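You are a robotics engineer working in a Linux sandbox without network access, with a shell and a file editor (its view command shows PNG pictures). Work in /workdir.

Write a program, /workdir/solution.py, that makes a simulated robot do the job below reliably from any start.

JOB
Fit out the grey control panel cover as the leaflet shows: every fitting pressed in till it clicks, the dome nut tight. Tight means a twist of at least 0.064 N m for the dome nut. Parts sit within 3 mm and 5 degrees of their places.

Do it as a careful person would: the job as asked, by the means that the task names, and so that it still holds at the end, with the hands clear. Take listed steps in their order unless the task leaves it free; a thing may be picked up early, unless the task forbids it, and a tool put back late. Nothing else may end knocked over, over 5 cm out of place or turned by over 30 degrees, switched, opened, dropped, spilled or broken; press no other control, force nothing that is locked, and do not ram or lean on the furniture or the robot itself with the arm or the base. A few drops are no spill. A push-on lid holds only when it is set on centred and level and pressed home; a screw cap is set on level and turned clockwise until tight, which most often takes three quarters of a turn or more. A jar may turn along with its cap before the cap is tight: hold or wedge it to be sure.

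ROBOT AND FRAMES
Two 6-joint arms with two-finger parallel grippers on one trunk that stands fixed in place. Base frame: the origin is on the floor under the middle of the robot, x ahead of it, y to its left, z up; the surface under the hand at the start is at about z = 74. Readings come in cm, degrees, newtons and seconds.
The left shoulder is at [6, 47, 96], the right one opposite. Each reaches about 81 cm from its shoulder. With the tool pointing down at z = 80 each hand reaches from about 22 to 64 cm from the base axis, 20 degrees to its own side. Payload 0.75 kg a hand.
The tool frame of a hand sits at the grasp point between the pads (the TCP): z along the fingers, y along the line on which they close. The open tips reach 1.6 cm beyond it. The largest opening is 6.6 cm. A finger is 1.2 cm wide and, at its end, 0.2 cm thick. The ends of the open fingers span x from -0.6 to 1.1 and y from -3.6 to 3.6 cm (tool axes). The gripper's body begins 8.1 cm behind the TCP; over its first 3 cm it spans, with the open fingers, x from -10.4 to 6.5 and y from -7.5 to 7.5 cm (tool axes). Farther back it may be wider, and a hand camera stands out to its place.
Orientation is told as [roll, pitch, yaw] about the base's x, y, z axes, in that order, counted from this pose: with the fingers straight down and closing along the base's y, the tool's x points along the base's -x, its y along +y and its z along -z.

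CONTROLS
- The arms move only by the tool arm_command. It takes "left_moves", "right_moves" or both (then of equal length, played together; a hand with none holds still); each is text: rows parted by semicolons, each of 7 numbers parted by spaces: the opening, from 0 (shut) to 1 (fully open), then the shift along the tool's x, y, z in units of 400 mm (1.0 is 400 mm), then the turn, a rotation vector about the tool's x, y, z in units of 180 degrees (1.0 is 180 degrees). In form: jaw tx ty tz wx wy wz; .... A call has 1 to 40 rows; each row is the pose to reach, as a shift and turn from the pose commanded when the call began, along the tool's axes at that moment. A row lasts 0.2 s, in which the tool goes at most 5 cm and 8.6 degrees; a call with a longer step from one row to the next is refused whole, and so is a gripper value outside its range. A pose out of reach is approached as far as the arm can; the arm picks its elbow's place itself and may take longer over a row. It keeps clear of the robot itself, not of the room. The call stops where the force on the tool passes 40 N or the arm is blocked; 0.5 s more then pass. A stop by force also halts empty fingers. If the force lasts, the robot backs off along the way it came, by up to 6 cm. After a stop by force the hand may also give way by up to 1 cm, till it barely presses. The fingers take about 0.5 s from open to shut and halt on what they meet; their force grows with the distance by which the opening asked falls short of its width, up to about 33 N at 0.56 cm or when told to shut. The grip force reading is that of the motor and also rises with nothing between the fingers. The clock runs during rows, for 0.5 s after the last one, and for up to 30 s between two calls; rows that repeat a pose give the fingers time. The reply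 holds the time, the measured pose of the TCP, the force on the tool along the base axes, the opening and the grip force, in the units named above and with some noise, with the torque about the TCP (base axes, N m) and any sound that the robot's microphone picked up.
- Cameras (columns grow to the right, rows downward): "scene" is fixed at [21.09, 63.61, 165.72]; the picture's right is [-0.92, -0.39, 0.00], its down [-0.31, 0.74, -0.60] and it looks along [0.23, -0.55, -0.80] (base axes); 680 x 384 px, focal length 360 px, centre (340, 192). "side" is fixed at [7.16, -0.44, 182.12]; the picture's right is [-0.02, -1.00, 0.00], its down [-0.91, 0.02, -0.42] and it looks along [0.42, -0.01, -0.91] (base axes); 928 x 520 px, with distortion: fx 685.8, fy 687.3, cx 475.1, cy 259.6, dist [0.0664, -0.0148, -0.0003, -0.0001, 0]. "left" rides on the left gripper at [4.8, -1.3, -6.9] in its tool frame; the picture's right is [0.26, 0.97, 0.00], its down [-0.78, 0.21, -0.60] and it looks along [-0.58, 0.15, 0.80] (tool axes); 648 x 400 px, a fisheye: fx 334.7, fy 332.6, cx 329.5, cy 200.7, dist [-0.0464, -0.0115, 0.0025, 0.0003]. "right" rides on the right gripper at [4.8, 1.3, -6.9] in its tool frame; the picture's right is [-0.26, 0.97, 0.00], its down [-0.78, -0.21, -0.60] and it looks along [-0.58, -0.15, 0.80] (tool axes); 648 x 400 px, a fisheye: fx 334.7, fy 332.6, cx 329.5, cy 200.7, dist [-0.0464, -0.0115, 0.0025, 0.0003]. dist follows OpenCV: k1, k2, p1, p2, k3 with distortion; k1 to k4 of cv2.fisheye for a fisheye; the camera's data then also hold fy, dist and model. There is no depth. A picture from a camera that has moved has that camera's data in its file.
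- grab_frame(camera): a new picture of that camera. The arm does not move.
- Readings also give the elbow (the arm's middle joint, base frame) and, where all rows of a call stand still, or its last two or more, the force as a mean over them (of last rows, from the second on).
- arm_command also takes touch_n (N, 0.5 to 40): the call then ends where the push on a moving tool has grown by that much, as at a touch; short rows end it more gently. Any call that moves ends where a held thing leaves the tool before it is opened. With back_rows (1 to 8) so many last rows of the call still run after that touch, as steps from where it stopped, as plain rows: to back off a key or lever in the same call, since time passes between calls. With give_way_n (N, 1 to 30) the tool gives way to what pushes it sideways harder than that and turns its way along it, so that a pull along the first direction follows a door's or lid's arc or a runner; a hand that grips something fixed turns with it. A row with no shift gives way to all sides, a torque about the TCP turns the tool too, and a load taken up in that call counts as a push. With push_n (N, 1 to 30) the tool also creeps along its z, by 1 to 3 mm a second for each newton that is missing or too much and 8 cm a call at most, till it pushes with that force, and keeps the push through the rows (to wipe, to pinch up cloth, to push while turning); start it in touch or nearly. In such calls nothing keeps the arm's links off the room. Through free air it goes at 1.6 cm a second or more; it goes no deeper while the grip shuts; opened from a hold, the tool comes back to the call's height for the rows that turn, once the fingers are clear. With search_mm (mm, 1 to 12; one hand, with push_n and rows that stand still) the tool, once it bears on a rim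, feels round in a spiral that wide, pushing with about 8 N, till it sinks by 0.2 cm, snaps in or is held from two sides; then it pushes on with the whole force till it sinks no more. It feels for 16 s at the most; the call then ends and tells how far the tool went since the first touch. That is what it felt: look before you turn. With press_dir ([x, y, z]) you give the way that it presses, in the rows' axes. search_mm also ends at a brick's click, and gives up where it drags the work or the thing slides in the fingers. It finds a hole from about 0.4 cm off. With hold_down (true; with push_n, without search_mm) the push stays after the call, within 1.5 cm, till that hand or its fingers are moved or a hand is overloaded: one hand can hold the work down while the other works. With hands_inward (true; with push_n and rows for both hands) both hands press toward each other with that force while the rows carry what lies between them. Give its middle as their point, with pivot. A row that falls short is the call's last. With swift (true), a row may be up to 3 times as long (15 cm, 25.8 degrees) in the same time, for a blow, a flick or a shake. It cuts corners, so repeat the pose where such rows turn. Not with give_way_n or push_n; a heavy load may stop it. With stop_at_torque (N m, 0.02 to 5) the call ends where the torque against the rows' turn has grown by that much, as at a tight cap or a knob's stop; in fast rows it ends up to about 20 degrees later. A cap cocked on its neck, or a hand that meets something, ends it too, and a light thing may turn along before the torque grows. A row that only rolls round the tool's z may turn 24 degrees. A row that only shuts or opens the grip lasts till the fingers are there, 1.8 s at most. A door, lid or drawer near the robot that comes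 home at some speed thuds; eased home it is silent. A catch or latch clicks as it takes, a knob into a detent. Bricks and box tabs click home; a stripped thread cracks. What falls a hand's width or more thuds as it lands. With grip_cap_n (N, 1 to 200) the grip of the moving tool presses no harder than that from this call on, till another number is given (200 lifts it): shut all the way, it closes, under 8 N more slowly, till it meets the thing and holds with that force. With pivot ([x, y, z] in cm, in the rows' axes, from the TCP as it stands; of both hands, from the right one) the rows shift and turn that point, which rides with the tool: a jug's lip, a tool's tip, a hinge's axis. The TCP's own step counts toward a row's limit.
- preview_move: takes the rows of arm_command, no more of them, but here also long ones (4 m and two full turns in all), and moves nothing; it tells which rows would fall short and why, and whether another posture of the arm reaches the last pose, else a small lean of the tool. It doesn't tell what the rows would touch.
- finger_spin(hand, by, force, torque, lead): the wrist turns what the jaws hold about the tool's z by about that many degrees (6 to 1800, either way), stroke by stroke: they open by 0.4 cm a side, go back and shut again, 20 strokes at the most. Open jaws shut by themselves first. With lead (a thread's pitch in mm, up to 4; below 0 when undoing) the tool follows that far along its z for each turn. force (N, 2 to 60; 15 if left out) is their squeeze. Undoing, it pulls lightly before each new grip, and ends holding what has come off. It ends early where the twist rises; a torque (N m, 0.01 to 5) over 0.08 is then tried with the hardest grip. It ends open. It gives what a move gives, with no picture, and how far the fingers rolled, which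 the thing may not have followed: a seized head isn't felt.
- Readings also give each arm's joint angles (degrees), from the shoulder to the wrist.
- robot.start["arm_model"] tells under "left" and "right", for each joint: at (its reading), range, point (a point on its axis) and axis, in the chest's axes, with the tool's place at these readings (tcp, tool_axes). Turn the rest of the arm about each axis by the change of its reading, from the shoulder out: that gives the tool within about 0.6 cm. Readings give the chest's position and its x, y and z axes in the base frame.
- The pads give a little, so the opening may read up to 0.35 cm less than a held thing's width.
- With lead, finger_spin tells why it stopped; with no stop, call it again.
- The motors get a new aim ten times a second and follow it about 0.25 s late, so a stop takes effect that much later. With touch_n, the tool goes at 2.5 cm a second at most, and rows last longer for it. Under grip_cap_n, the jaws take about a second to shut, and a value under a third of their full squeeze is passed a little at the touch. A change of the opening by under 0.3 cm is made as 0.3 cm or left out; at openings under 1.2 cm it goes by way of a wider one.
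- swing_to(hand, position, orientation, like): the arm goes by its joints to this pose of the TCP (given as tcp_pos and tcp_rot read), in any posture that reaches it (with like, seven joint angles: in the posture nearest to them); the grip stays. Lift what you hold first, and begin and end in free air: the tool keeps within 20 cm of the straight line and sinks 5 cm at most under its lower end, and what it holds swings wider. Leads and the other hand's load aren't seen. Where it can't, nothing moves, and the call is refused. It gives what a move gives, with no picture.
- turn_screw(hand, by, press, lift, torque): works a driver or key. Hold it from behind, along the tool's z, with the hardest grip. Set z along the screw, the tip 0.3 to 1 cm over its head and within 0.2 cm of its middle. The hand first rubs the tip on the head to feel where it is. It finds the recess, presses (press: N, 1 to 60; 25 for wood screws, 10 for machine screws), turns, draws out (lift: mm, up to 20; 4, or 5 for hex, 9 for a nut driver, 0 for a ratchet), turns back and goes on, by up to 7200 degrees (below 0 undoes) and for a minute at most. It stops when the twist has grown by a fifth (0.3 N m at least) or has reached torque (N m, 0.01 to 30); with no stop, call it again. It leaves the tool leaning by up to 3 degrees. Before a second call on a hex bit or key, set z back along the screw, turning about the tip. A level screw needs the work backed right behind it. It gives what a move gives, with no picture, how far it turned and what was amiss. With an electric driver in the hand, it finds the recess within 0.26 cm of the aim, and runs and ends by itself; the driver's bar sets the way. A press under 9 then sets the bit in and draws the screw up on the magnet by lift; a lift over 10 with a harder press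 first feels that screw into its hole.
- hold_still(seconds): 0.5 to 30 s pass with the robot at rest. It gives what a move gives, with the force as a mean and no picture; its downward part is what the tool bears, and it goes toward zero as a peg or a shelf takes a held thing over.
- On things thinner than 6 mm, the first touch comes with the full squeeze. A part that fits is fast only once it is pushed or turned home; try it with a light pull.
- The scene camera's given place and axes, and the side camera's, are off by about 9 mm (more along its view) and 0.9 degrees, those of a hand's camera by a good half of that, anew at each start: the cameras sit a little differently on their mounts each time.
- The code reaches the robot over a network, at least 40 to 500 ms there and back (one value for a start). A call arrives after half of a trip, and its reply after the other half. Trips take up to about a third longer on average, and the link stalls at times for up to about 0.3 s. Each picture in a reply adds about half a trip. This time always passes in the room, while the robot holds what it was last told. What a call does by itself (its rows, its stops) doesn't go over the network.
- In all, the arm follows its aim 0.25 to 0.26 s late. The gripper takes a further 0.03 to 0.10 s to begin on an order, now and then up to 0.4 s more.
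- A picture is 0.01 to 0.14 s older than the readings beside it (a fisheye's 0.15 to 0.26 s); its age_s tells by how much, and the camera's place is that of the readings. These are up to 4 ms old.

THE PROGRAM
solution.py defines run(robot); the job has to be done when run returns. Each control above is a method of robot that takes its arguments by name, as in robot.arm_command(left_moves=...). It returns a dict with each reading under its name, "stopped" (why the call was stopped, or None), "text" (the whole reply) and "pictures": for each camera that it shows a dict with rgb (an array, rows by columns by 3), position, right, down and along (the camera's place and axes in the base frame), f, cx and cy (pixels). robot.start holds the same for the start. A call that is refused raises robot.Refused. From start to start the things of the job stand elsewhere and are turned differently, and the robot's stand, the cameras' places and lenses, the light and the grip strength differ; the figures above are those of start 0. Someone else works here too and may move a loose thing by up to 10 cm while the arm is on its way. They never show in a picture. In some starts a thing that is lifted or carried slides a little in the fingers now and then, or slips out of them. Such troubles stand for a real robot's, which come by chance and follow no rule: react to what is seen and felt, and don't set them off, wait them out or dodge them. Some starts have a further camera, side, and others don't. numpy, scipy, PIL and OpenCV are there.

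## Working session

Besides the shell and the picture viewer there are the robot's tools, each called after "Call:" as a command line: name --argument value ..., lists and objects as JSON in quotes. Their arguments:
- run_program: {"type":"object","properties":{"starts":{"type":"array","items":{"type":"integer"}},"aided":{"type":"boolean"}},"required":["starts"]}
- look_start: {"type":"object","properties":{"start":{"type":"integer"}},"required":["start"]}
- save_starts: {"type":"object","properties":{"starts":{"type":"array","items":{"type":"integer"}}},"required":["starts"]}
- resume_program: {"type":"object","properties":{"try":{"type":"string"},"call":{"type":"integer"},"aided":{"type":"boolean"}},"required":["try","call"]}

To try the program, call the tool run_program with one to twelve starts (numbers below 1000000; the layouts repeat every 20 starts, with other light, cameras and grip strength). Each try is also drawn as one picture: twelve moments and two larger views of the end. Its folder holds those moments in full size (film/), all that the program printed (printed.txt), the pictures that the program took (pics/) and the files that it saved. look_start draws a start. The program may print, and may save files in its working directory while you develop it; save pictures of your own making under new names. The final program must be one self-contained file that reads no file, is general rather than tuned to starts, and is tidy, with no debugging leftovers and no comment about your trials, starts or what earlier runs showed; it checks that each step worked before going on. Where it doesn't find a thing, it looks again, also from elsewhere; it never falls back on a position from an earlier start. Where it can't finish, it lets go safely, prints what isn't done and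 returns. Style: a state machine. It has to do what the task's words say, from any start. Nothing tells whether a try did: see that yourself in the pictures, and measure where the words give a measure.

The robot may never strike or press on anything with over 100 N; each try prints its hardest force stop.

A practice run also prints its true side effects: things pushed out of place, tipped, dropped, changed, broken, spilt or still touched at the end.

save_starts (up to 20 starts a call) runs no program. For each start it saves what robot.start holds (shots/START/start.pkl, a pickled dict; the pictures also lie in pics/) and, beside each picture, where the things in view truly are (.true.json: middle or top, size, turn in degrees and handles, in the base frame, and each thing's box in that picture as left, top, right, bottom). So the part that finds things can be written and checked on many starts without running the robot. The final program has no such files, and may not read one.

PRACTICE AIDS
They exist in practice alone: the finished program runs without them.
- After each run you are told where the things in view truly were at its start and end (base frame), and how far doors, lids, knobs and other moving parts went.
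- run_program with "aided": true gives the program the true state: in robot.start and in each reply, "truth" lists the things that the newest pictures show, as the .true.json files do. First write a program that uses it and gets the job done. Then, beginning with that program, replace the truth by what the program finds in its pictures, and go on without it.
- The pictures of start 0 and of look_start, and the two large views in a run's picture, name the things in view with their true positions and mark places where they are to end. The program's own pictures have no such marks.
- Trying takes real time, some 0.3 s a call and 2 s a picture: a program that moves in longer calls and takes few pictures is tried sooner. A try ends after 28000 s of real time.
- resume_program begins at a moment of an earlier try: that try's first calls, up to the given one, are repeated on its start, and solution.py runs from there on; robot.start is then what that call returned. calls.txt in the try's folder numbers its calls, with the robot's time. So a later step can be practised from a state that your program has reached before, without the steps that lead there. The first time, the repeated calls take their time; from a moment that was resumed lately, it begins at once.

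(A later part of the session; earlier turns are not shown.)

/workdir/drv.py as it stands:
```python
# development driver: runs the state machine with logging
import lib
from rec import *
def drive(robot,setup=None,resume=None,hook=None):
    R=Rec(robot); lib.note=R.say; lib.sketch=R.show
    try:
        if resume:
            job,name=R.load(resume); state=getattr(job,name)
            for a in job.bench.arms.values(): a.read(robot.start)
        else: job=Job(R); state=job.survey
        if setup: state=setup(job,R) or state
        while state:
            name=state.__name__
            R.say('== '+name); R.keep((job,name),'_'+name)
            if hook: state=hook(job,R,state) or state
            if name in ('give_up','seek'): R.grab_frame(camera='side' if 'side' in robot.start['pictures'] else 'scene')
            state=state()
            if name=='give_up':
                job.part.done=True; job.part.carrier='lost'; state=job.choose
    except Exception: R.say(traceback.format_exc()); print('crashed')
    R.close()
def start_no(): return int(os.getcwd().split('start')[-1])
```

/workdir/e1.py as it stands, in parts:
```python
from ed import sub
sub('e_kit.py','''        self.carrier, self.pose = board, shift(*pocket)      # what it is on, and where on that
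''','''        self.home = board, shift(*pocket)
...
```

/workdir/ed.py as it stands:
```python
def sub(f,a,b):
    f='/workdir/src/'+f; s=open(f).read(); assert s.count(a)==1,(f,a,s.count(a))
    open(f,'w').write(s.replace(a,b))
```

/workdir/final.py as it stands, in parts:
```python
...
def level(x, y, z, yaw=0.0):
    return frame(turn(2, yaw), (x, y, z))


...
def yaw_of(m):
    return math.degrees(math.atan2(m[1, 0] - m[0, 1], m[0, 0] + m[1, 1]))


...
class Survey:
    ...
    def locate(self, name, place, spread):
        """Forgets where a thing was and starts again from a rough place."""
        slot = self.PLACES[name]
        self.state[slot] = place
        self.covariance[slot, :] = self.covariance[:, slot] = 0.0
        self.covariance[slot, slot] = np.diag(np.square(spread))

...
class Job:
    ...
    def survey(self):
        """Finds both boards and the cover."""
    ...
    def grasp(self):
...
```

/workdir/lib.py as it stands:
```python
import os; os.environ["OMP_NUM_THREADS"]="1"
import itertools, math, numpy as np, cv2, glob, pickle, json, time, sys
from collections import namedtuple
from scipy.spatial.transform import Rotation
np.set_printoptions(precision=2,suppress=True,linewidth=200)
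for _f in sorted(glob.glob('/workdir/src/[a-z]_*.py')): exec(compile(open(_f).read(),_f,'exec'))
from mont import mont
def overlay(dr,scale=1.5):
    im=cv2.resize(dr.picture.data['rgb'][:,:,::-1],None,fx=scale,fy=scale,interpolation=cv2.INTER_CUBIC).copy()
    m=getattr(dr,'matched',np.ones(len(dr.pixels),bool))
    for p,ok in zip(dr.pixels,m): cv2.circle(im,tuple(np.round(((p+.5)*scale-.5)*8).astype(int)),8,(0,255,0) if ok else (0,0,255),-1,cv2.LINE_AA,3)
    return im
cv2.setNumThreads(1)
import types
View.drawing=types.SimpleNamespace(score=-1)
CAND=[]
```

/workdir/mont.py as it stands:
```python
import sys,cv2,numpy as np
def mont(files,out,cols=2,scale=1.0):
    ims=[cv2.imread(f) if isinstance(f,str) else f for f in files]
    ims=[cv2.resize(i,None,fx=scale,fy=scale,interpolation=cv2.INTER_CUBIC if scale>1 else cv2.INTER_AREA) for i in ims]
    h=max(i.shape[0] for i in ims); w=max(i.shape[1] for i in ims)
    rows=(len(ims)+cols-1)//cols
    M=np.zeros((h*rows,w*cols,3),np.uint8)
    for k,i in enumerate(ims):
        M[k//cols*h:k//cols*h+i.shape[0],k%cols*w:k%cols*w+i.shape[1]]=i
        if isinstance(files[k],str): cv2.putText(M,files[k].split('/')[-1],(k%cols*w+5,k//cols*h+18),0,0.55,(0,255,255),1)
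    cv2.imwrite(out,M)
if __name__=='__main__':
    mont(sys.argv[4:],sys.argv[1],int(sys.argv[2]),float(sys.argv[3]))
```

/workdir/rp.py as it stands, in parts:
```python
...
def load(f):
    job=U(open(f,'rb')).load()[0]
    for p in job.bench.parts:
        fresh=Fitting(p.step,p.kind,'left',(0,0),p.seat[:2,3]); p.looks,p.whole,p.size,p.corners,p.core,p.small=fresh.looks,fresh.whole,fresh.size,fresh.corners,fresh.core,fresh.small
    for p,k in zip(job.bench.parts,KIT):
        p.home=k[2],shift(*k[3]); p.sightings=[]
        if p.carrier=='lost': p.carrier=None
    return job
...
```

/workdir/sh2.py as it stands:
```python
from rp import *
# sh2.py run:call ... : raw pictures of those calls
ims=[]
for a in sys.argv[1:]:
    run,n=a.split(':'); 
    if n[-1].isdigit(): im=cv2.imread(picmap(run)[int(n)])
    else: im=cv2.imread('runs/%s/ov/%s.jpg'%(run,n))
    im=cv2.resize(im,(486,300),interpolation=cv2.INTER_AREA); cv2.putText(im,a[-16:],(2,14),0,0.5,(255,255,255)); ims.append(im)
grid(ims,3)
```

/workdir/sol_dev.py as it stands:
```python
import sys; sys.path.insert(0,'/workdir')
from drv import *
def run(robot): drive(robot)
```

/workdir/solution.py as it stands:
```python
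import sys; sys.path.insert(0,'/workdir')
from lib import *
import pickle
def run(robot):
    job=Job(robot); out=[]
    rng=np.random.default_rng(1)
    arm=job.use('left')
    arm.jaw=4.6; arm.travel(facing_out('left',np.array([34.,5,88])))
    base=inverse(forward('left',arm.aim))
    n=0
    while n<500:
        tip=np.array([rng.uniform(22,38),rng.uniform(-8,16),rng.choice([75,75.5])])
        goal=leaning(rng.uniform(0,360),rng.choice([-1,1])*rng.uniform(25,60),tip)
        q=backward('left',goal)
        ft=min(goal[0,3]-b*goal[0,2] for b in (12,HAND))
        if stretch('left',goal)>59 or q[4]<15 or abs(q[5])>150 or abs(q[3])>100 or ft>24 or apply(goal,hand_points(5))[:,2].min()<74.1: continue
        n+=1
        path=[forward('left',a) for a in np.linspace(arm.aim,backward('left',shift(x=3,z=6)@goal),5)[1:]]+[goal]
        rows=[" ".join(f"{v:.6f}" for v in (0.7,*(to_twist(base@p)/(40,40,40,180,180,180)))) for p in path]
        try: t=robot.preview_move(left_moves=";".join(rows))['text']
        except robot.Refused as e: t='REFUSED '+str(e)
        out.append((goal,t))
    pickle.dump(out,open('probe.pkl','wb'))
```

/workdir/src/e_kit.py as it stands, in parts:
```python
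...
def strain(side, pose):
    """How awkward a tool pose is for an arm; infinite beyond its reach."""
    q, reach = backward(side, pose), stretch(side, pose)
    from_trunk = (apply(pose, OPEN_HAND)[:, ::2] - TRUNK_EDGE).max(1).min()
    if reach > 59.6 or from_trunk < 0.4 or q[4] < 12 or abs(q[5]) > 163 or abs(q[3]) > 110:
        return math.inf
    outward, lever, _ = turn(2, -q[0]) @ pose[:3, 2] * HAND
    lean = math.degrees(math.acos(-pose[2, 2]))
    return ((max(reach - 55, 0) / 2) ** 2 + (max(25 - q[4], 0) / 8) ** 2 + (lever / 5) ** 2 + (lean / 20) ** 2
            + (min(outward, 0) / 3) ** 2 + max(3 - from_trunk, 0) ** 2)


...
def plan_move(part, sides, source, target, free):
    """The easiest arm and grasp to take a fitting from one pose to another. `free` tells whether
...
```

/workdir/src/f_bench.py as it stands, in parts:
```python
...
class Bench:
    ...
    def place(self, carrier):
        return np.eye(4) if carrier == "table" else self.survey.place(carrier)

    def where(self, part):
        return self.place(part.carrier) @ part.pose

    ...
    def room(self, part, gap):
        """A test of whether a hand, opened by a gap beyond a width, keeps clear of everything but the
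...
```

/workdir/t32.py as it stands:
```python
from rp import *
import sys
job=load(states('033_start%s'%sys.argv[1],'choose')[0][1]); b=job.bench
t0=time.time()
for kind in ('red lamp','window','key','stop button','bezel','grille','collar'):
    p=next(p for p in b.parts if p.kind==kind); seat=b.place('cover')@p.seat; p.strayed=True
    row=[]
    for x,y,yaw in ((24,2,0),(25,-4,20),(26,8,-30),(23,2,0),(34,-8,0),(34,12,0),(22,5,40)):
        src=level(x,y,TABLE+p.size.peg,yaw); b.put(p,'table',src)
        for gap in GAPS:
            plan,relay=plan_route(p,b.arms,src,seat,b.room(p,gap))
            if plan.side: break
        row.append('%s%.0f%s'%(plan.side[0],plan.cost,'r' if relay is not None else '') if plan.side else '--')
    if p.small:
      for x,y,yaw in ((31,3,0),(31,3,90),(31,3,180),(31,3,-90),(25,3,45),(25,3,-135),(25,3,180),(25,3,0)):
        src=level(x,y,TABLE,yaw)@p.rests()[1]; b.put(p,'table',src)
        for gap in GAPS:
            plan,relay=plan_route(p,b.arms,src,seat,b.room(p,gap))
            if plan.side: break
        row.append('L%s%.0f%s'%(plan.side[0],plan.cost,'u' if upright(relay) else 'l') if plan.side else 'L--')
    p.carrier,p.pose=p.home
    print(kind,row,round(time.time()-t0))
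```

```bash
cd /workdir && mv src src_new && cp -r bak/src_033 src && python3 plt.py 18 12 11 5 1; rm -r src; mv src_new src; python3 - <<'E'
import pickle,numpy as np
L=pickle.load(open('/workdir/layouts.pkl','rb'))
from lib import *
for k in (18,12):
    m=L.get((k,'side','right'),L.get((k,'scene','right'))); print(k,m[:3,3],yaw_of(m))
E
```

```text
18 riv:r8/25/x28 gri>45:r23/-5/x47 gri:r16/30/x25 key>30:r8/-5/x35 bez:l9/25/x51 win>0:r24/5/x54 win:l20/35/x33
12 riv:r8/25/x34 gri:r16/30/x41 key:r8/20/x37 bez:l9/-25/x57 win>0:r24/-5/x47 win:l20/35/x33
11 riv:r8/25/x33 gri:r15/30/x41 key:r9/20/x39 bez:l9/25/x48 win>0:r24/-5/x51 win:l20/35/x33
5 riv:r7/25/x27 gri:r15/30/x42 key:r8/20/x39 bez:l10/25/x44 win>0:r24/-5/x49 win:l20/35/x33
1 riv:r7/25/x31 gri:r15/30/x46 key:r9/20/x44 bez>-30:l12/0/x50 bez:l8/25/x27 win>0:r24/-5/x55 win:l20/35/x33
18 [ 48.13 -25.43  76.2 ] 25.856000274756404
12 [ 51.03 -26.9   76.2 ] -17.79921690348278
```

```bash
cd /workdir && python3 - <<'E'
from ed import sub
sub('e_kit.py','max(3 - from_trunk, 0) ** 2)','max(4 - from_trunk, 0) ** 2)')
E
(python3 plt.py 18 12 11 5 1 > o1.txt & python3 t32.py 125 > o2.txt; wait); cat o1.txt o2.txt
```

```text
18 riv:r8/25/x30 gri>0:r28/-5/x47 gri:r24/30/x23 key>30:r8/-5/x35 bez:l9/25/x51 win>0:r24/5/x54 win:l20/35/x34
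12 riv:r8/25/x34 gri:r16/30/x41 key:r8/20/x37 bez:l9/-25/x57 win>0:r24/-5/x47 win:l20/35/x34
11 riv:r8/25/x33 gri:r15/30/x41 key:r9/20/x39 bez:l9/25/x48 win>0:r24/-5/x51 win:l20/35/x34
5 riv:r7/25/x27 gri:r15/30/x42 key:r8/20/x39 bez:l10/25/x44 win>0:r24/-5/x49 win:l20/35/x34
1 riv:r7/25/x31 gri:r15/30/x46 key:r9/20/x44 bez>-30:l13/0/x50 bez:l9/20/x30 win>0:r24/-5/x55 win:l20/35/x34
red lamp ['l3', 'l3', 'l3', 'l3', 'l2', 'l1', 'l4', 'Ll1l', 'Ll13u', 'Ll1l', 'Lr12u', 'Ll16u', 'Ll6l', 'Ll2l', 'Ll17u'] 18
window ['l31r', 'r29r', 'l26', '--', 'r27r', 'l26r', 'r31r'] 35
key ['l3', 'l4', 'l3', 'l5', 'l4', 'l1', 'l12r', 'Ll12u', 'Ll11u', 'Ll1l', 'Lr11u', 'Ll12u', 'Ll6l', 'Ll1l', 'Lr12u'] 45
stop button ['r3', 'r3', 'r3', 'r3', 'r1', 'r5', 'r4', 'Ll1l', 'Ll13u', 'Ll1l', 'Lr12u', 'Ll14u', 'Ll7l', 'Ll1l', 'Ll17u'] 58
bezel ['r13r', 'r13r', 'l13r', 'r14r', 'l11', 'l11', 'r16r'] 65
grille ['l10r', 'l10r', 'l10r', 'l10r', 'r9r', 'l6', 'l17r'] 73
collar ['r7', 'r7', 'r8', 'l6r', 'r1', 'r5', 'r7r'] 77
```

```bash
cd /workdir && cat > t33.py <<'E'
from plt import *
k=18
job=Job(rb); b=job.bench
for n in ('left','right'):
    m=L[(k,'side',n)] if (k,'side',n) in L else L[(k,'scene',n)]
    b.survey.locate(n,(*m[:3,3],yaw_of(m)),(1,1,1,1))
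b.survey.locate('cover',(53.3,5.0,79.2,0),(1,1,1,1))
p=b.parts[6]; src=b.where(p); seat=b.place('cover')@p.seat
print(plan_move(p,b.arms,src,seat,b.room(p,1.4))[:3])
for xy in ((33,3),(34.5,2)):
  for yaw in range(-60,61,15):
    st=level(*xy,TABLE+1,yaw)
    for fr in (b.room(p,1.4),lambda *a:True):
        f=plan_move(p,b.arms,src,st,fr); s=plan_move(p,b.arms,st,seat,fr)
        print(xy,yaw,'%.1f %.1f'%(f.cost,s.cost),s.side,s.grasp and s.grasp[:2],end=' | ')
    print()
E
python3 t33.py
```

```text
(inf, None, None)
(33, 3) -60 2.0 inf None None | (33, 3) -60 2.0 inf None None | 
(33, 3) -45 1.9 inf None None | (33, 3) -45 1.9 inf None None | 
(33, 3) -30 1.8 34.5 right (180, -35) | (33, 3) -30 1.8 34.5 right (180, -35) | 
(33, 3) -15 1.7 29.7 right (180, -35) | (33, 3) -15 1.7 29.7 right (180, -35) | 
(33, 3) 0 1.6 25.9 right (0, 30) | (33, 3) 0 1.6 25.9 right (0, 30) | 
(33, 3) 15 1.4 28.0 right (180, -35) | (33, 3) 15 1.4 28.0 right (180, -35) | 
(33, 3) 30 1.2 27.5 right (180, -35) | (33, 3) 30 1.2 27.5 right (180, -35) | 
(33, 3) 45 1.1 26.5 right (180, -35) | (33, 3) 45 1.1 26.5 right (180, -35) | 
(33, 3) 60 1.0 inf None None | (33, 3) 60 1.0 inf None None | 
(34.5, 2) -60 2.0 inf None None | (34.5, 2) -60 2.0 inf None None | 
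(34.5, 2) -45 1.9 inf None None | (34.5, 2) -45 1.9 inf None None | 
(34.5, 2) -30 1.8 30.7 right (0, 30) | (34.5, 2) -30 1.8 30.7 right (0, 30) | 
(34.5, 2) -15 1.7 26.0 right (0, 30) | (34.5, 2) -15 1.7 26.0 right (0, 30) | 
(34.5, 2) 0 1.6 23.7 right (0, 30) | (34.5, 2) 0 1.6 23.7 right (0, 30) | 
(34.5, 2) 15 1.3 24.6 right (0, 30) | (34.5, 2) 15 1.3 24.6 right (0, 30) | 
(34.5, 2) 30 1.2 26.0 right (0, 30) | (34.5, 2) 30 1.2 26.0 right (0, 30) | 
(34.5, 2) 45 1.1 21.4 right (0, 30) | (34.5, 2) 45 1.1 21.4 right (0, 30) | 
(34.5, 2) 60 1.0 inf None None | (34.5, 2) 60 1.0 inf None None | 
```

```bash
cd /workdir && cp sol_dev.py solution.py && cat lg.sh
```

```text
#!/bin/bash
# compact log: lg.sh run [from-call]
sed -e 's/np.float64//g; s/arm_command//; s/grab_frame.*/pic/; s/  */ /g; s/\([0-9]\.[0-9][0-9]\)[0-9]\{4,\}/\1/g; s/\[ /[/g; s/ w=[0-9]*//' runs/$1/dev.txt | grep -v -e 'stops so far' -e '>> stopped' | awk -v from=${2:-0} -v to=${3:-99999} '/^#/{n=substr($1,2)+0} n>=from && n<=to' | cut -c1-${W:-200}
```

Call:
run_program --starts '[200,204,218,212]'

```text
start 200: the program ran to its end; ended at 1262 s after 555 calls; force stops 1, the hardest at 40 N; side effects: none; picture: runs/037_start200/film.png
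truly, at the start (base frame, cm): stop collar middle [51.7, -39.4, 76.2], turned -89.0 degrees; display bezel middle [58.4, 46.4, 76.2], turned -90.0 degrees; vent grille middle [58.4, 35.9, 76.2], turned -90.0 degrees; vent grille middle [59.4, -27.0, 76.2], turned -89.0 degrees; lamp lens middle [52.3, -25.6, 76.4], turned -89.0 degrees; lamp lens middle [51.3, 34.5, 76.4], turned -90.0 degrees; lamp lens middle [51.4, 40.0, 76.4], turned -90.0 degrees; push key middle [46.0, 35.5, 76.2], turned -90.0 degrees; push key middle [47.1, -26.8, 76.2], turned -89.0 degrees; rubber grommet middle [51.4, 47.0, 76.2], turned -90.0 degrees; rubber grommet middle [52.5, -31.6, 76.2], turned -89.0 degrees; cable gland middle [45.7, 42.0, 76.5], turned -90.0 degrees; push rivet middle [41.0, 35.0, 76.0], turned -90.0 degrees; push rivet middle [40.9, 40.0, 76.0], turned -90.0 degrees; push rivet middle [42.0, -26.4, 76.0], turned -89.0 degrees; push rivet middle [42.2, -31.4, 76.0], turned -89.0 degrees
truly, at the end (base frame, cm): stop collar middle [48.1, -3.9, 79.2], turned -80.0 degrees; display bezel middle [58.7, 5.1, 79.2], turned -90.0 degrees; vent grille middle [58.7, 14.6, 79.2], turned -90.0 degrees; vent grille middle [58.7, -4.4, 79.2], turned -91.0 degrees; lamp lens middle [52.7, 9.6, 79.4], turned -31.0 degrees; lamp lens middle [52.7, 5.1, 79.4], turned -120.0 degrees; lamp lens middle [52.7, 0.6, 79.4], turned -124.0 degrees; push key middle [47.1, 7.7, 79.2], turned -90.0 degrees; push key middle [47.1, 2.5, 79.3], turned -90.0 degrees; rubber grommet middle [53.3, 18.6, 79.3], turned -122.0 degrees; rubber grommet middle [53.2, -8.4, 79.3], turned -72.0 degrees; cable gland middle [48.1, 14.1, 79.5], turned -90.0 degrees; push rivet middle [61.1, 19.9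, 79.1], turned -99.0 degrees; push rivet middle [45.5, 19.9, 79.1], turned -110.0 degrees; push rivet middle [61.0, -9.7, 79.1], turned -60.0 degrees; push rivet middle [45.4, -9.7, 79.1], turned -70.0 degrees
All fittings are in and the dome nut is tight.

start 204: the program ran to its end; ended at 1181 s after 558 calls; force stops 1, the hardest at 40 N; side effects: none; picture: runs/037_start204/film.png
truly, at the start (base frame, cm): stop collar middle [50.2, -37.4, 76.2], turned -80.0 degrees; display bezel middle [48.1, 43.9, 76.2], turned -77.0 degrees; vent grille middle [50.4, 33.7, 76.2], turned -77.0 degrees; vent grille middle [55.9, -24.0, 76.2], turned -80.0 degrees; lamp lens middle [48.7, -23.8, 76.4], turned -80.0 degrees; lamp lens middle [43.9, 30.7, 76.4], turned -77.0 degrees; lamp lens middle [42.7, 36.0, 76.4], turned -77.0 degrees; push key middle [38.5, 30.5, 76.2], turned -77.0 degrees; push key middle [43.7, -25.7, 76.2], turned -80.0 degrees; rubber grommet middle [41.2, 42.8, 76.2], turned -77.0 degrees; rubber grommet middle [49.8, -29.7, 76.2], turned -80.0 degrees; cable gland middle [36.7, 36.7, 76.5], turned -77.0 degrees; push rivet middle [33.8, 28.9, 76.0], turned -77.0 degrees; push rivet middle [32.5, 33.7, 76.0], turned -77.0 degrees; push rivet middle [38.7, -26.1, 76.0], turned -80.0 degrees; push rivet middle [39.6, -31.0, 76.0], turned -80.0 degrees
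truly, at the end (base frame, cm): stop collar middle [48.2, -4.0, 79.2], turned -85.0 degrees; display bezel middle [58.8, 5.0, 79.2], turned -90.0 degrees; vent grille middle [58.8, 14.5, 79.2], turned -90.0 degrees; vent grille middle [58.8, -4.5, 79.2], turned -90.0 degrees; lamp lens middle [52.8, 9.5, 79.4], turned -32.0 degrees; lamp lens middle [52.8, 5.0, 79.4], turned -89.0 degrees; lamp lens middle [52.8, 0.5, 79.4], turned -127.0 degrees; push key middle [47.2, 7.6, 79.2], turned -90.0 degrees; push key middle [47.2, 2.4, 79.2], turned -90.0 degrees; rubber grommet middle [53.4, 18.5, 79.3], turned -97.0 degrees; rubber grommet middle [53.4, -8.5, 79.3], turned -71.0 degrees; cable gland middle [48.2, 14.0, 79.5], turned -89.0 degrees; push rivet middle [61.2, 19.8, 79.1], turned -51.0 degrees; push rivet middle [45.6, 19.8, 79.1], turned -90.0 degrees; push rivet middle [61.2, -9.8, 79.1], turned -60.0 degrees; push rivet middle [45.6, -9.8, 79.1], turned -60.0 degrees
All fittings are in and the dome nut is tight.

start 218: the program ran to its end; ended at 1886 s after 869 calls; force stops 0; side effects: none; picture: runs/037_start218/film.png
truly, at the start (base frame, cm): stop collar middle [46.8, -38.9, 76.2], turned -64.0 degrees; display bezel middle [59.0, 44.5, 76.2], turned -103.0 degrees; vent grille middle [56.6, 34.3, 76.2], turned -103.0 degrees; vent grille middle [48.7, -24.4, 76.2], turned -64.0 degrees; lamp lens middle [41.7, -26.2, 76.4], turned -64.0 degrees; lamp lens middle [49.4, 34.4, 76.4], turned -103.0 degrees; lamp lens middle [50.7, 39.8, 76.4], turned -103.0 degrees; push key middle [44.5, 36.6, 76.2], turned -103.0 degrees; push key middle [37.4, -29.4, 76.2], turned -64.0 degrees; rubber grommet middle [52.3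, 46.6, 76.2], turned -103.0 degrees; rubber grommet middle [44.4, -31.5, 76.2], turned -64.0 degrees; cable gland middle [45.6, 43.0, 76.5], turned -103.0 degrees; push rivet middle [39.5, 37.3, 76.0], turned -103.0 degrees; push rivet middle [40.5, 42.2, 76.0], turned -103.0 degrees; push rivet middle [32.7, -31.1, 76.0], turned -64.0 degrees; push rivet middle [34.9, -35.6, 76.0], turned -64.0 degrees
truly, at the end (base frame, cm): stop collar middle [48.0, -4.0, 79.2], turned -86.0 degrees; display bezel middle [58.6, 5.0, 79.2], turned -90.0 degrees; vent grille middle [58.6, 14.5, 79.2], turned -90.0 degrees; vent grille middle [34.9, 8.5, 75.0], turned -87.0 degrees; lamp lens middle [52.6, 9.5, 79.4], turned -19.0 degrees; lamp lens middle [52.6, 5.0, 79.4], turned -130.0 degrees; lamp lens middle [52.6, 0.5, 79.4], turned -149.0 degrees; push key middle [47.0, 7.7, 79.2], turned -90.0 degrees; push key middle [47.0, 2.5, 79.2], turned -90.0 degrees; rubber grommet middle [53.2, 18.5, 79.3], turned -139.0 degrees; rubber grommet middle [53.2, -8.5, 79.3], turned -50.0 degrees; cable gland middle [48.0, 14.1, 79.5], turned -90.0 degrees; push rivet middle [61.0, 19.8, 79.1], turned -91.0 degrees; push rivet middle [45.4, 19.8, 79.1], turned -130.0 degrees; push rivet middle [61.0, -9.8, 79.1], turned -88.0 degrees; push rivet middle [45.4, -9.8, 79.1], turned -39.0 degrees
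All fittings are in and the dome nut is tight.

start 212: the program ran to its end; ended at 1383 s after 647 calls; force stops 2, the hardest at 41 N; side effects: none; picture: runs/037_start212/film.png
truly, at the start (base frame, cm): stop collar middle [39.9, -36.9, 76.2], turned -107.0 degrees; display bezel middle [64.9, 43.4, 76.2], turned -89.0 degrees; vent grille middle [65.1, 32.9, 76.2], turned -89.0 degrees; vent grille middle [51.2, -27.7, 76.2], turned -107.0 degrees; lamp lens middle [45.0, -24.1, 76.4], turned -107.0 degrees; lamp lens middle [58.1, 31.3, 76.4], turned -89.0 degrees; lamp lens middle [58.0, 36.8, 76.4], turned -89.0 degrees; push key middle [52.8, 32.2, 76.2], turned -89.0 degrees; push key middle [39.6, -23.5, 76.2], turned -107.0 degrees; rubber grommet middle [57.9, 43.8, 76.2], turned -89.0 degrees; rubber grommet middle [43.2, -29.9, 76.2], turned -107.0 degrees; cable gland middle [52.3, 38.7, 76.5], turned -89.0 degrees; push rivet middle [47.8, 31.6, 76.0], turned -89.0 degrees; push rivet middle [47.5, 36.6, 76.0], turned -89.0 degrees; push rivet middle [35.0, -21.5, 76.0], turned -107.0 degrees; push rivet middle [33.5, -26.3, 76.0], turned -107.0 degrees
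truly, at the end (base frame, cm): stop collar middle [48.1, -3.9, 79.2], turned -90.0 degrees; display bezel middle [58.7, 5.0, 79.2], turned -90.0 degrees; vent grille middle [58.7, 14.5, 79.2], turned -90.0 degrees; vent grille middle [58.7, -4.5, 79.2], turned -90.0 degrees; lamp lens middle [52.7, 9.5, 79.4], turned -60.0 degrees; lamp lens middle [52.7, 5.0, 79.4], turned -111.0 degrees; lamp lens middle [52.7, 0.5, 79.4], turned -130.0 degrees; push key middle [47.1, 7.7, 79.2], turned -89.0 degrees; push key middle [47.1, 2.5, 79.2], turned -90.0 degrees; rubber grommet middle [53.3, 18.5, 79.3], turned -108.0 degrees; rubber grommet middle [53.3, -8.5, 79.3], turned -85.0 degrees; cable gland middle [48.1, 14.1, 79.6], turned -90.0 degrees; push rivet middle [61.1, 19.8, 79.1], turned -91.0 degrees; push rivet middle [45.5, 19.9, 79.1], turned -109.0 degrees; push rivet middle [61.1, -9.8, 79.1], turned -135.0 degrees; push rivet middle [45.5, -9.7, 79.1], turned -100.0 degrees
All fittings are in and the dome nut is tight.
```

```bash
cd /workdir; for s in 200 204 218 212; do echo $s; grep -o '== [a-z_]*' runs/037_start$s/dev.txt | sort | uniq -c | grep -e seek -e set_aside -e give_up -e back_off -e inspect -e press_gland -e unscrew | tr -s ' \n' ' '; echo; done; grep -n -e '== seek' -e '== give_up' -e '== set_aside' -e 'grille' runs/037_start218/dev.txt | cut -c1-150 | head -50
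```

```text
200
 1 == back_off 2 == inspect 3 == press_gland 1 == seek 
204
 3 == inspect 1 == press_gland 1 == seek 
218
 15 == back_off 2 == give_up 2 == inspect 3 == press_gland 9 == seek 3 == set_aside 
212
 2 == back_off 2 == inspect 7 == press_gland 1 == seek 
192:    PLAN grille right 23.7 Grasp(heading=180, lean=-5, tip=(0, 0, 0.24357787137382908), width=5.6, cost=0.84) relay 1.4
219:    PLAN grille right 25.6 Grasp(heading=0, lean=30, tip=(0, 0, 0.44999999999999996), width=5.6, cost=0.84)  1.4
409:    == set_aside
425:    PLAN grille right 14.7 Grasp(heading=0, lean=30, tip=(0, 0, 0.44999999999999996), width=5.6, cost=0.84)  1.4
616:    == set_aside
632:    PLAN grille right 14.9 Grasp(heading=0, lean=30, tip=(0, 0, 0.44999999999999996), width=5.6, cost=0.84)  1.4
742:    == set_aside
757:    PLAN grille right 23.6 Grasp(heading=0, lean=30, tip=(0, 0, 0.44999999999999996), width=5.6, cost=0.84)  1.4
794:    == seek
796:    RESULT seek grille table [34.84  2.22 75.  ]
812:    PLAN grille right 19.8 Grasp(heading=90, lean=40, tip=(0, 0, 0.5213938048432696), width=4.0, cost=0.6)  1.4
818:    == seek
820:    RESULT seek grille table [34.23  2.24 75.2 ]
836:    PLAN grille right 25.4 Grasp(heading=0, lean=30, tip=(0, 0, 0.44999999999999996), width=5.6, cost=0.84)  1.4
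871:    == seek
873:    RESULT seek grille table [34.98  7.46 75.04]
889:    == give_up
891:    RESULT GIVE UP grille table 6.6
948:    PLAN grille left 4.6 Grasp(heading=180, lean=-15, tip=(0, 0, 0.3294095225512604), width=5.6, cost=0.84)  1.4
990:    RESULT grille False 1 []
1005:    RESULT pushed grille True
1585:    == seek
1604:    == seek
1623:    == seek
1642:    == seek
1661:    == seek
1679:    == seek
1705:    == give_up
```

```bash
cd /workdir && sed -n '192,275p' runs/037_start218/dev.txt | sed -e 's/np.float64//g; s/arm_command//; s/grab_frame.*/pic/; s/  */ /g; s/\([0-9]\.[0-9][0-9]\)[0-9]\{4,\}/\1/g; s/\[ /[/g; s/ w=[0-9]*//' | cut -c1-170
```

```text
 PLAN grille right 23.7 Grasp(heading=180, lean=-5, tip=(0, 0, 0.24), width=5.6, cost=0.84) relay 1.4
 == approach
#88 t=177.2 r rows 17 p[48.74, -23.82, 79.74] F[2.51, 1.65, 4.05] w6.60 g0
#89 t=178.1 r rows 1 p[48.72, -23.83, 79.72] F[2.3, 1.28, 3.8] w6.60 g0
#90 t=178.1 pic
 right 0.90 surprise 1.1
 part 0.84 off [0.05 -0.03 -0.01 -0.18 0.07 -0.11]
 miss [-0.1 0.08 -0.31 0.2 0.35 -0.03]
#91 t=179.8 r rows 3 p[48.74, -23.81, 77.91] F[1.9, 1.7, 3.8] w6.60 g0
 down [-0.05 0.07 -0.12]
 == grasp
#92 t=181.1 {'grip_cap_n': 200} r rows 2 p[48.77, -23.83, 77.89] F[2.38, 1.13, 6.75] w5.47 g33
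 opening 5.47 for 5.6
 slip [-0.01 -0.05 -0.15 0.23 -0.13 -0.07]
 == carry
#93 t=187.4 r rows 28 p[34.13, 2.8, 77.73] F[1.35, 3.3, 3.41] w5.47 g33
 == stand
#94 t=188.3 r rows 1 p[34.13, 2.78, 77.7] F[1.11, 2.05, 3.27] w5.47 g33
#95 t=188.3 pic
 held 0.99 [-0.05 -0.01 0.05 0.09 -0.15 -0.21]
#96 t=189.8 r rows 2 p[34.25, 2.94, 77.04] F[-6.7, -14.6, 3.4] w5.47 g33
#97 t=191.8 r rows 7 p[34.12, 2.95, 76.42] F[1.0, 3.3, 7.1] w5.47 g33
 stood [0. -0.02 -0.08 0.2 -0.01 -0.02]
#98 t=192.9 r rows 2 p[34.07, 2.85, 76.43] F[-4.0, -4.3, -1.6] w5.47 g33
#99 t=194.2 r rows 2 p[34.06, 2.84, 76.43] F[0.19, 0.85, -0.59] w6.58 g0
#100 t=195.4 r rows 3 p[34.1, 2.83, 78.42] F[0.3, 0.3, -6.8] w6.58 g0
 == choose
 PLAN grille right 25.6 Grasp(heading=0, lean=30, tip=(0, 0, 0.44), width=5.6, cost=0.84) 1.4
 == approach
#101 t=204.3 r rows 40 p[33.13, 2.71, 87.01] F[6.7, 15.8, -3.6] w6.58 g0
#102 t=207.7 r rows 13 p[32.3, 2.82, 78.85] F[0.9, 2.89, 3.73] w6.58 g0
#103 t=208.5 r rows 1 p[32.29, 2.81, 78.82] F[1.07, 3.12, 3.41] w6.58 g0
#104 t=208.5 pic
 part 0.57 off [0.09 -0.15 -0. 0. 0. -0.08]
 miss [-0.05 0.02 0.09 0.08 -0.45 -0.1 ]
#105 t=210.4 r rows 4 p[32.31, 2.89, 76.76] F[-4.3, -9.5, 4.9] w6.58 g0
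 down [0.01 0.1 0.04]
 == grasp
#106 t=212.2 {'grip_cap_n': 200} r rows 2 p[32.33, 2.96, 76.78] F[-3.72, -9.12, 3.67] w5.47 g33
 opening 5.47 for 5.6
 slip [-0.12 0.14 -0.01 -0.17 0.19 0.07]
 == carry
#107 t=217.7 r rows 24 p[55.98, -3.48, 83.75] F[2.74, 3.94, 3.75] w5.47 g33
 == aim
#108 t=218.6 r rows 1 p[55.98, -3.5, 83.72] F[4.04, 4.94, 3.37] w5.47 g33
#109 t=218.6 pic
 held 0.74 [-0. 0. 0.04 0.03 -0.02 -0.12]
 held 0.73 [-0.02 0. 0.09 -0.01 0.76 -0.17]
 cover 0.90 surprise 2.3
 vs survey [-0.07 -0.1 0.01 -0.44 0.03 -0.31] change [0.2 0.12 -0.1 ]
#110 t=221.5 r rows 7 p[57.11, -3.43, 83.16] F[-17.6, -19.6, 0.8] w5.47 g33
 == insert
#111 t=225.0 r rows 14 p[57.45, -3.44, 82.28] F[10.0, 9.3, 12.4] w5.47 g33
 peck [0. 0.] landed [0.18 0.14 1.03 0.93 0.18 -0.31] depth -0.03 Fz 12
 == insert
#112 t=228.7 r rows 15 p[57.26, -3.43, 82.27] F[-6.9, -7.7, 13.1] w5.47 g33
 peck [0. 0.] landed [-0.01 0.14 1.02 0.83 0.17 -0.3 ] depth -0.02 Fz 13
 == insert
#113 t=232.3 r rows 15 p[57.22, -3.52, 82.26] F[-0.1, -0.8, 9.6] w5.47 g32
 peck [0. -0.02] landed [-0.05 0.05 1.02 0.69 0.26 0.08] depth -0.02 Fz 10
 == insert
#114 t=236.0 r rows 15 p[57.28, -3.53, 82.21] F[14.6, 14.5, 10.1] w5.47 g33
 peck [0.03 -0.05] landed [0.02 0.04 0.97 0.61 0.16 0.23] depth 0.03 Fz 10
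 == insert
#115 t=239.7 r rows 15 p[57.31, -3.68, 82.35] F[-9.1, -12.3, 9.1] w5.47 g33
 peck [0. -0.1] landed [0.05 -0.13 1.11 0.29 0.05 0.41] depth -0.11 Fz 9
 == insert
#116 t=243.4 r rows 15 p[57.1, -3.54, 82.22] F[1.8, 1.1, 11.4] w5.47 g33
 peck [-0.1 -0.07] landed [-0.15 0.02 0.98 0.58 0.04 0.07] depth 0.02 Fz 11
 == back_off
#117 t=244.9 r rows 4 p[56.92, -3.43, 82.98] F[4.4, 5.6, -7.5] w5.47 g33
#118 t=246.6 r rows 5 p[55.97, -3.5, 84.02] F[20.5, 22.3, -3.9] w5.47 g34
 == aim
#119 t=247.5 r rows 1 p[55.96, -3.5, 84.04] F[18.98, 21.71, -3.85] w5.47 g33
#120 t=247.5 pic
 held 0.74 [-0.01 -0. 0.02 0.01 -0.38 -0.05]
 held 0.71 [0.02 -0. 0.04 -0.02 3.74 -0.09]
 cover 0.92 surprise 1.3
 vs survey [-0.03 -0.04 0.03 -0.37 -0.02 -0.19] change [-0.01 -0.06 -0.07]
#121 t=250.0 r rows 6 p[57.26, -3.55, 83.32] F[-16.8, -17.8, 1.2] w5.47 g33
 == insert
#122 t=253.4 r rows 14 p[57.32, -3.76, 82.38] F[-7.9, -10.9, 8.0] w5.47 g33
 peck [-0.07 -0.1 ] landed [0.05 -0.17 1.16 0.5 -0.08 0.47] depth -0.16 Fz 8
 == insert
```

```bash
cd /workdir && sed -n '275,892p' runs/037_start218/dev.txt | grep -e landed -e held -e PLAN -e '== s' -e 'part ' -e opening -e slip -e 'vs survey' | sed -e 's/np.float64//g; s/arm_command//; s/grab_frame.*/pic/; s/  */ /g; s/\([0-9]\.[0-9][0-9]\)[0-9]\{4,\}/\1/g; s/\[ /[/g; s/ w=[0-9]*//' | cut -c1-100 | head -75; python3 sh2.py 037_start218:104 037_start218:109 037_start218:120
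```

```text
 peck [0.13 -0.02] landed [0.14 -0.14 1.13 0.49 -0.06 0.01] depth -0.13 Fz 13
 peck [-0.07 -0.1 ] landed [0.09 -0.26 1.09 0.14 -0.17 -0.03] depth -0.09 Fz 12
 peck [-0.07 -0.1 ] landed [-0.13 0.06 1.01 0.72 -0.18 0.2 ] depth -0.01 Fz 11
 peck [-0.07 -0.1 ] landed [0.06 -0.19 1.12 0.24 -0.18 0.31] depth -0.12 Fz 11
 peck [-0.07 -0.1 ] landed [-0.08 -0.12 1.12 0.31 -0.39 0.32] depth -0.12 Fz 12
 held 0.74 [0. -0. 0.02 -0. 0.35 -0.03]
 held 0.78 [0.02 -0. 0.04 -0.03 4.76 -0.06]
 vs survey [-0.02 -0.03 0.01 -0.36 0.01 -0.15] change [0.03 -0.09 -0.05]
 peck [0.13 0. ] landed [0.22 -0.18 1.07 0.22 -0.4 0.45] depth -0.07 Fz 10
 peck [0.13 0. ] landed [-0.08 0.08 1.02 0.75 0.03 -0.35] depth -0.02 Fz 9
 peck [0.13 0. ] landed [0.13 -0.08 1.09 0.14 -0.29 0.52] depth -0.09 Fz 10
 peck [0.13 0.03] landed [0.08 0.06 1. 0.77 -0.18 -0.06] depth -0.00 Fz 10
 peck [-0.2 -0.12] landed [-0.18 -0.26 1.07 -0.01 -0.3 -0.01] depth -0.07 Fz 11
 peck [0.23 0. ] landed [0.24 -0.07 1.08 0.14 -0.06 0.19] depth -0.08 Fz 13
 held 0.78 [0.01 -0. 0.01 0.01 0.5 -0.05]
 held 0.76 [0.02 -0. 0.02 -0.01 1.66 -0.08]
 vs survey [-0.01 -0.03 0.01 -0.35 -0.01 -0.15] change [0.06 -0.1 -0.05]
 peck [-0.07 0.25] landed [-0.07 0.42 1.11 1.28 0.36 -0.95] depth -0.11 Fz 11
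 peck [-0.22 -0.07] landed [-0.28 0.12 1.02 0.78 0.21 -0.28] depth -0.02 Fz 10
 peck [-0.22 -0.1 ] landed [-0.15 -0.26 1.12 0.32 0.09 0.27] depth -0.12 Fz 10
 peck [0.03 0.25] landed [-0.02 0.17 0.99 0.71 0.25 -0.55] depth 0.01 Fz 12
 peck [-0.22 -0.07] landed [-0.14 -0.12 1.12 0.32 -0.22 0.55] depth -0.12 Fz 11
 peck [-0.15 0.23] landed [-0.17 0.19 1.01 0.7 0.13 -0.4 ] depth -0.01 Fz 11
 held 0.77 [0.02 -0. 0.01 0. 0.6 -0.05]
 held 0.77 [0.02 -0. 0.02 -0.05 1.99 -0.11]
 vs survey [0. -0. -0. -0.34 -0.03 -0.11] change [0.05 -0.15 -0.05]
 peck [0. 0.] landed [-0.05 0.02 0.92 0.74 0.3 0.11] depth 0.08 Fz 4
 peck [0.05 -0.02] landed [0.04 0.04 0.92 0.53 -0.09 -0.39] depth 0.08 Fz 9
 peck [0.03 -0.1 ] landed [-0.14 -0.01 0.92 0.57 0.4 0.2 ] depth 0.08 Fz 10
 peck [0.03 -0.1 ] landed [0.12 -0.19 1.1 0.25 -0.11 0.37] depth -0.10 Fz 10
 peck [0.03 -0.07] landed [-0.07 0.03 0.9 0.59 0.61 0.25] depth 0.10 Fz 9
 peck [0.03 -0.1 ] landed [-0.05 0. 0.89 0.49 0.41 0.18] depth 0.11 Fz 11
 held 0.72 [0. -0. 0.01 0. 0.14 -0.04]
 held 0.73 [-0.03 -0. 0.05 -0.05 -1.41 -0.06]
 vs survey [-0. -0.03 -0. -0.3 -0.04 -0.07] change [0.03 0.03 -0.01]
 peck [0.05 -0.07] landed [0.11 -0.15 1.13 0.35 -0.22 0.3 ] depth -0.13 Fz 10
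 peck [-0.02 -0.12] landed [-0.12 -0. 0.9 0.76 0.18 0.25] depth 0.10 Fz 10
 peck [-0.02 -0.12] landed [0.03 -0.31 1.13 0.42 -0.03 0.13] depth -0.13 Fz 10
 peck [0.13 0. ] landed [0.08 0.05 0.89 0.53 0.31 0.29] depth 0.11 Fz 8
 peck [-0.02 -0.12] landed [-0.11 0.01 0.89 0.59 0.19 0.16] depth 0.11 Fz 9
 peck [-0.02 -0.12] landed [0.06 -0.13 1.14 0.35 -0.22 0.39] depth -0.14 Fz 11
 == set_aside
 == stand
 held 0.74 [-0.01 -0. 0.02 0.01 -0.96 -0.02]
 held 0.72 [-0.02 -0. -0.02 -0.01 -4.64 -0.02]
 PLAN grille right 14.7 Grasp(heading=0, lean=30, tip=(0, 0, 0.44), width=5.6, cost=0.84) 1.4
 part 0.51 off [-0.13 0.08 0. 0. -0. -0.54]
 opening 5.47 for 5.6
 slip [-0.08 0.1 -0.01 -0.19 -0.06 -0.04]
 held 0.77 [0.05 0. 0.02 -0.11 -0.78 0.17]
 held 0.78 [0.04 0. 0.02 -0.19 -1.02 0.17]
 vs survey [-0. -0.02 0.02 -0.28 -0.02 -0.1 ] change [0.04 0.02 -0.02]
 peck [0. 0.] landed [0.02 0. 0.98 0.42 0.43 -0.09] depth 0.02 Fz 12
 peck [-0.07 0. ] landed [-0.05 0.1 0.98 0.44 0.42 0.4 ] depth 0.02 Fz 10
 peck [-0.05 -0.07] landed [0.06 0.04 0.99 0.53 0.31 0.54] depth 0.01 Fz 11
 peck [-0.07 -0.07] landed [-0.08 -0.16 1.01 0.32 0.1 -0.03] depth -0.01 Fz 13
 peck [-0.1 -0.02] landed [-0.06 -0.01 0.97 0.41 0.31 0.07] depth 0.03 Fz 10
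 peck [0.1 -0.1] landed [-0. -0.1 1.03 0.35 0.2 0.4 ] depth -0.03 Fz 10
 held 0.78 [0.02 -0. -0. -0.03 1.12 0. ]
 held 0.77 [0.02 0. 0.02 -0.05 2.64 -0.01]
 vs survey [-0.02 -0.01 0.01 -0.22 -0.03 -0.03] change [0.07 -0.02 0.01]
 peck [0.15 -0.05] landed [0.2 -0.25 1.05 0.37 0.31 0.03] depth -0.05 Fz 11
 peck [0.15 -0.05] landed [0.31 -0.01 0.96 0.64 0.42 0.34] depth 0.04 Fz 8
 peck [0.15 -0.05] landed [0.11 0.01 0.98 0.38 0.21 0.43] depth 0.02 Fz 8
 peck [-0.17 0.03] landed [-0.06 -0.23 1.02 0.17 -0.22 0.11] depth -0.02 Fz 10
 peck [-0.17 0.03] landed [-0.15 -0.02 1. 0.49 0.1 -0.13] depth 0.00 Fz 11
 peck [0.08 0.18] landed [0.16 0.19 0.99 0.59 0.03 -0.18] depth 0.01 Fz 10
 held 0.75 [0.01 0. 0. -0.01 0.57 -0. ]
 held 0.76 [0.04 0. 0.02 -0.03 4.04 -0.04]
 vs survey [0.03 0.01 0.02 -0.23 -0.06 -0.01] change [-0.01 -0.05 -0.01]
 peck [0.13 -0.12] landed [-0.07 -0.15 1.03 -0.05 -0.44 0.53] depth -0.03 Fz 9
 peck [0.13 -0.12] landed [-0.05 -0.1 1.03 0.11 -0. 0.11] depth -0.03 Fz 11
 peck [0.13 -0.12] landed [0.11 -0.12 1. -0.04 -0.09 0.12] depth 0.00 Fz 10
 peck [-0.02 0.2 ] landed [-0.03 0.17 1. 0.6 0.34 -0.29] depth 0.00 Fz 10
 peck [-0.2 0.13] landed [-0.26 0.27 1.02 1.03 0.23 -1.12] depth -0.02 Fz 10
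```

View /workdir/v/a.png

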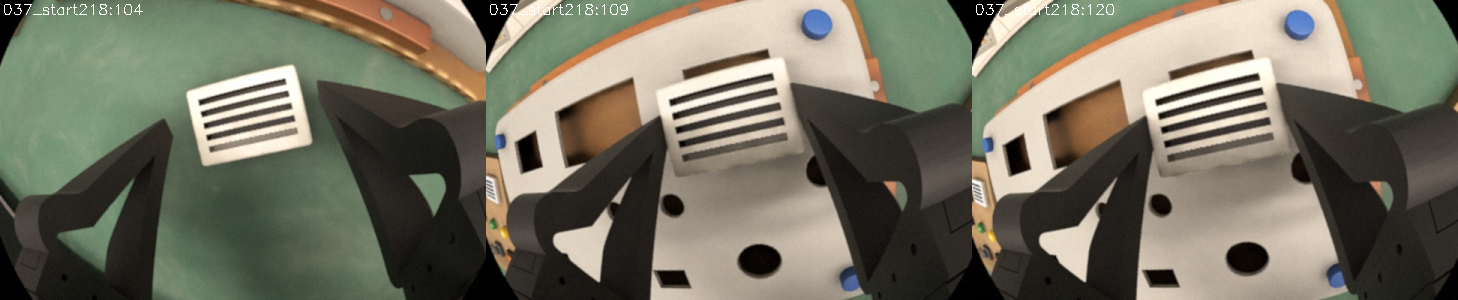

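```bash
cd /workdir && for r in 037_start200 037_start204 037_start212; do echo $r; awk '/PLAN grille right/{f=1} f&&/RESULT/{f=0} f' runs/$r/dev.txt | grep -e landed -e held -e PLAN -e 'part ' -e opening -e slip -e 'vs survey' -e grab_frame| sed -e 's/np.float64//g; s/arm_command//; s/grab_frame.*/pic/; s/  */ /g; s/\([0-9]\.[0-9][0-9]\)[0-9]\{4,\}/\1/g; s/\[ /[/g; s/ w=[0-9]*//' | cut -c1-100 | head -16; done; ls -d runs/*start*18 runs/*start*[0-9][13579]8
```

```text
037_start200
 PLAN grille right 15.8 Grasp(heading=0, lean=35, tip=(0, 0, 0.48), width=5.6, cost=0.84) 1.4
#93 t=206.7 pic
 part 0.99 off [-0.01 -0.04 -0. 0.06 -0.23 -0.03]
 opening 5.47 for 5.6
 slip [0.01 -0.08 0. 0.09 0.11 0.08]
#99 t=218.8 pic
 held 0.99 [-0.01 -0. 0. 0.01 -1.38 -0.04]
 vs survey [-0.06 -0.04 -0.02 0.17 -0. -0.06] change [0.07 0.12 0. ]
 peck [0. 0.] landed [0.03 -0.09 0.34 0.57 0.72 0.04] depth 0.66 Fz 5
037_start204
 PLAN grille right 13.8 Grasp(heading=0, lean=30, tip=(0, 0, 0.44), width=5.6, cost=0.84) 1.4
#97 t=205.8 pic
 part 0.99 off [0.03 -0.03 0.01 0.25 -0.26 -0.08]
 opening 5.47 for 5.6
 slip [0.1 0.02 -0.1 0.12 -0.15 0.17]
#102 t=215.8 pic
 held 0.98 [0.01 0. -0. 0.06 -0.39 -0.13]
 vs survey [-0.04 -0.06 -0.03 0.11 -0.12 0.04] change [0.09 0.15 0.03]
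 peck [0. 0.] landed [0. -0.05 0.28 0.07 0.33 0.02] depth 0.72 Fz 4
037_start212
 PLAN grille right 14.9 Grasp(heading=0, lean=30, tip=(0, 0, 0.44), width=5.6, cost=0.84) 1.4
#97 t=201.7 pic
 part 0.98 off [-0.05 -0.03 -0.02 -0.02 0.14 -0.02]
 opening 5.48 for 5.6
 slip [0.06 -0.07 -0.08 0.34 0.06 -0.18]
#103 t=213.2 pic
 held 0.99 [-0. 0.01 0.01 0.07 -0.87 -0.21]
 vs survey [-0.03 -0.05 -0.02 -0.01 0.07 -0.21] change [0.06 0.08 -0. ]
 peck [0. 0.] landed [0.03 -0.06 0.18 0.5 0.53 -0.04] depth 0.82 Fz 7
runs/028_start118
runs/028_start118
runs/029_start118
runs/029_start118
runs/031_start158
runs/037_start218
runs/037_start218
```

```bash
cd /workdir && cat sh2.py; ls runs/037_start218 | head -20;  ls runs/037_start218/*/ | grep -e '^0\?10[49]' -e '^0\?9[05]'| head; python3 sh2.py 037_start218:90 037_start218:95 037_start218:109 037_start204:97 037_start204:102 037_start212:103
```

```text
from rp import *
# sh2.py run:call ... : raw pictures of those calls
ims=[]
for a in sys.argv[1:]:
    run,n=a.split(':'); 
    if n[-1].isdigit(): im=cv2.imread(picmap(run)[int(n)])
    else: im=cv2.imread('runs/%s/ov/%s.jpg'%(run,n))
    im=cv2.resize(im,(486,300),interpolation=cv2.INTER_AREA); cv2.putText(im,a[-16:],(2,14),0,0.5,(255,255,255)); ims.append(im)
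grid(ims,3)
calls.txt
dev.txt
film
film.png
hist.pkl
ov
pics
printed.txt
solution.py
st
090_part.jpg
090_right.jpg
095_held.jpg
104_part.jpg
109_cover.jpg
109_held.jpg
```

View /workdir/v/a.png

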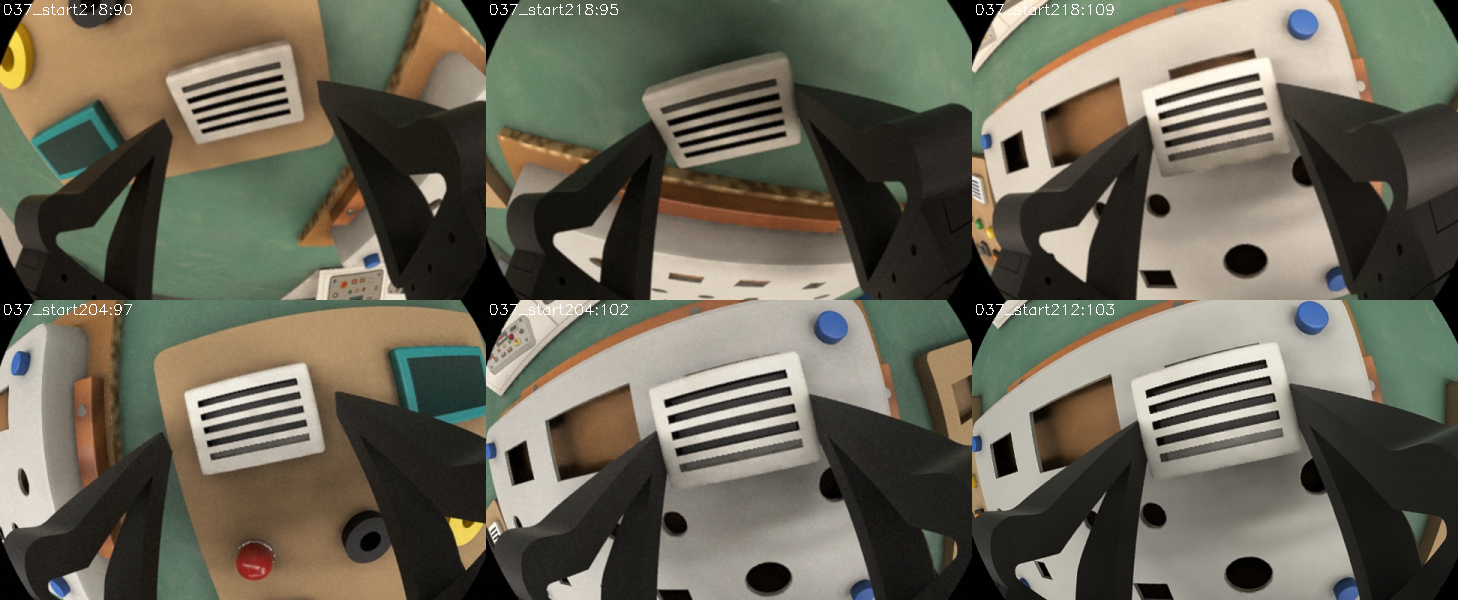

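```bash
cd /workdir && python3 - <<'E'
import cv2,numpy as np
a=[cv2.imread(f'runs/037_start218/ov/{n}.jpg') for n in ('104_part','109_held')]
print(a[0].shape)
h,w=a[0].shape[:2]
cv2.imwrite('v/a.png',np.hstack([cv2.resize(i[int(.1*h):int(.7*h),int(.3*w):int(.72*w)],(680,600),interpolation=cv2.INTER_CUBIC) for i in a]))
E
```

```text
(600, 972, 3)
```

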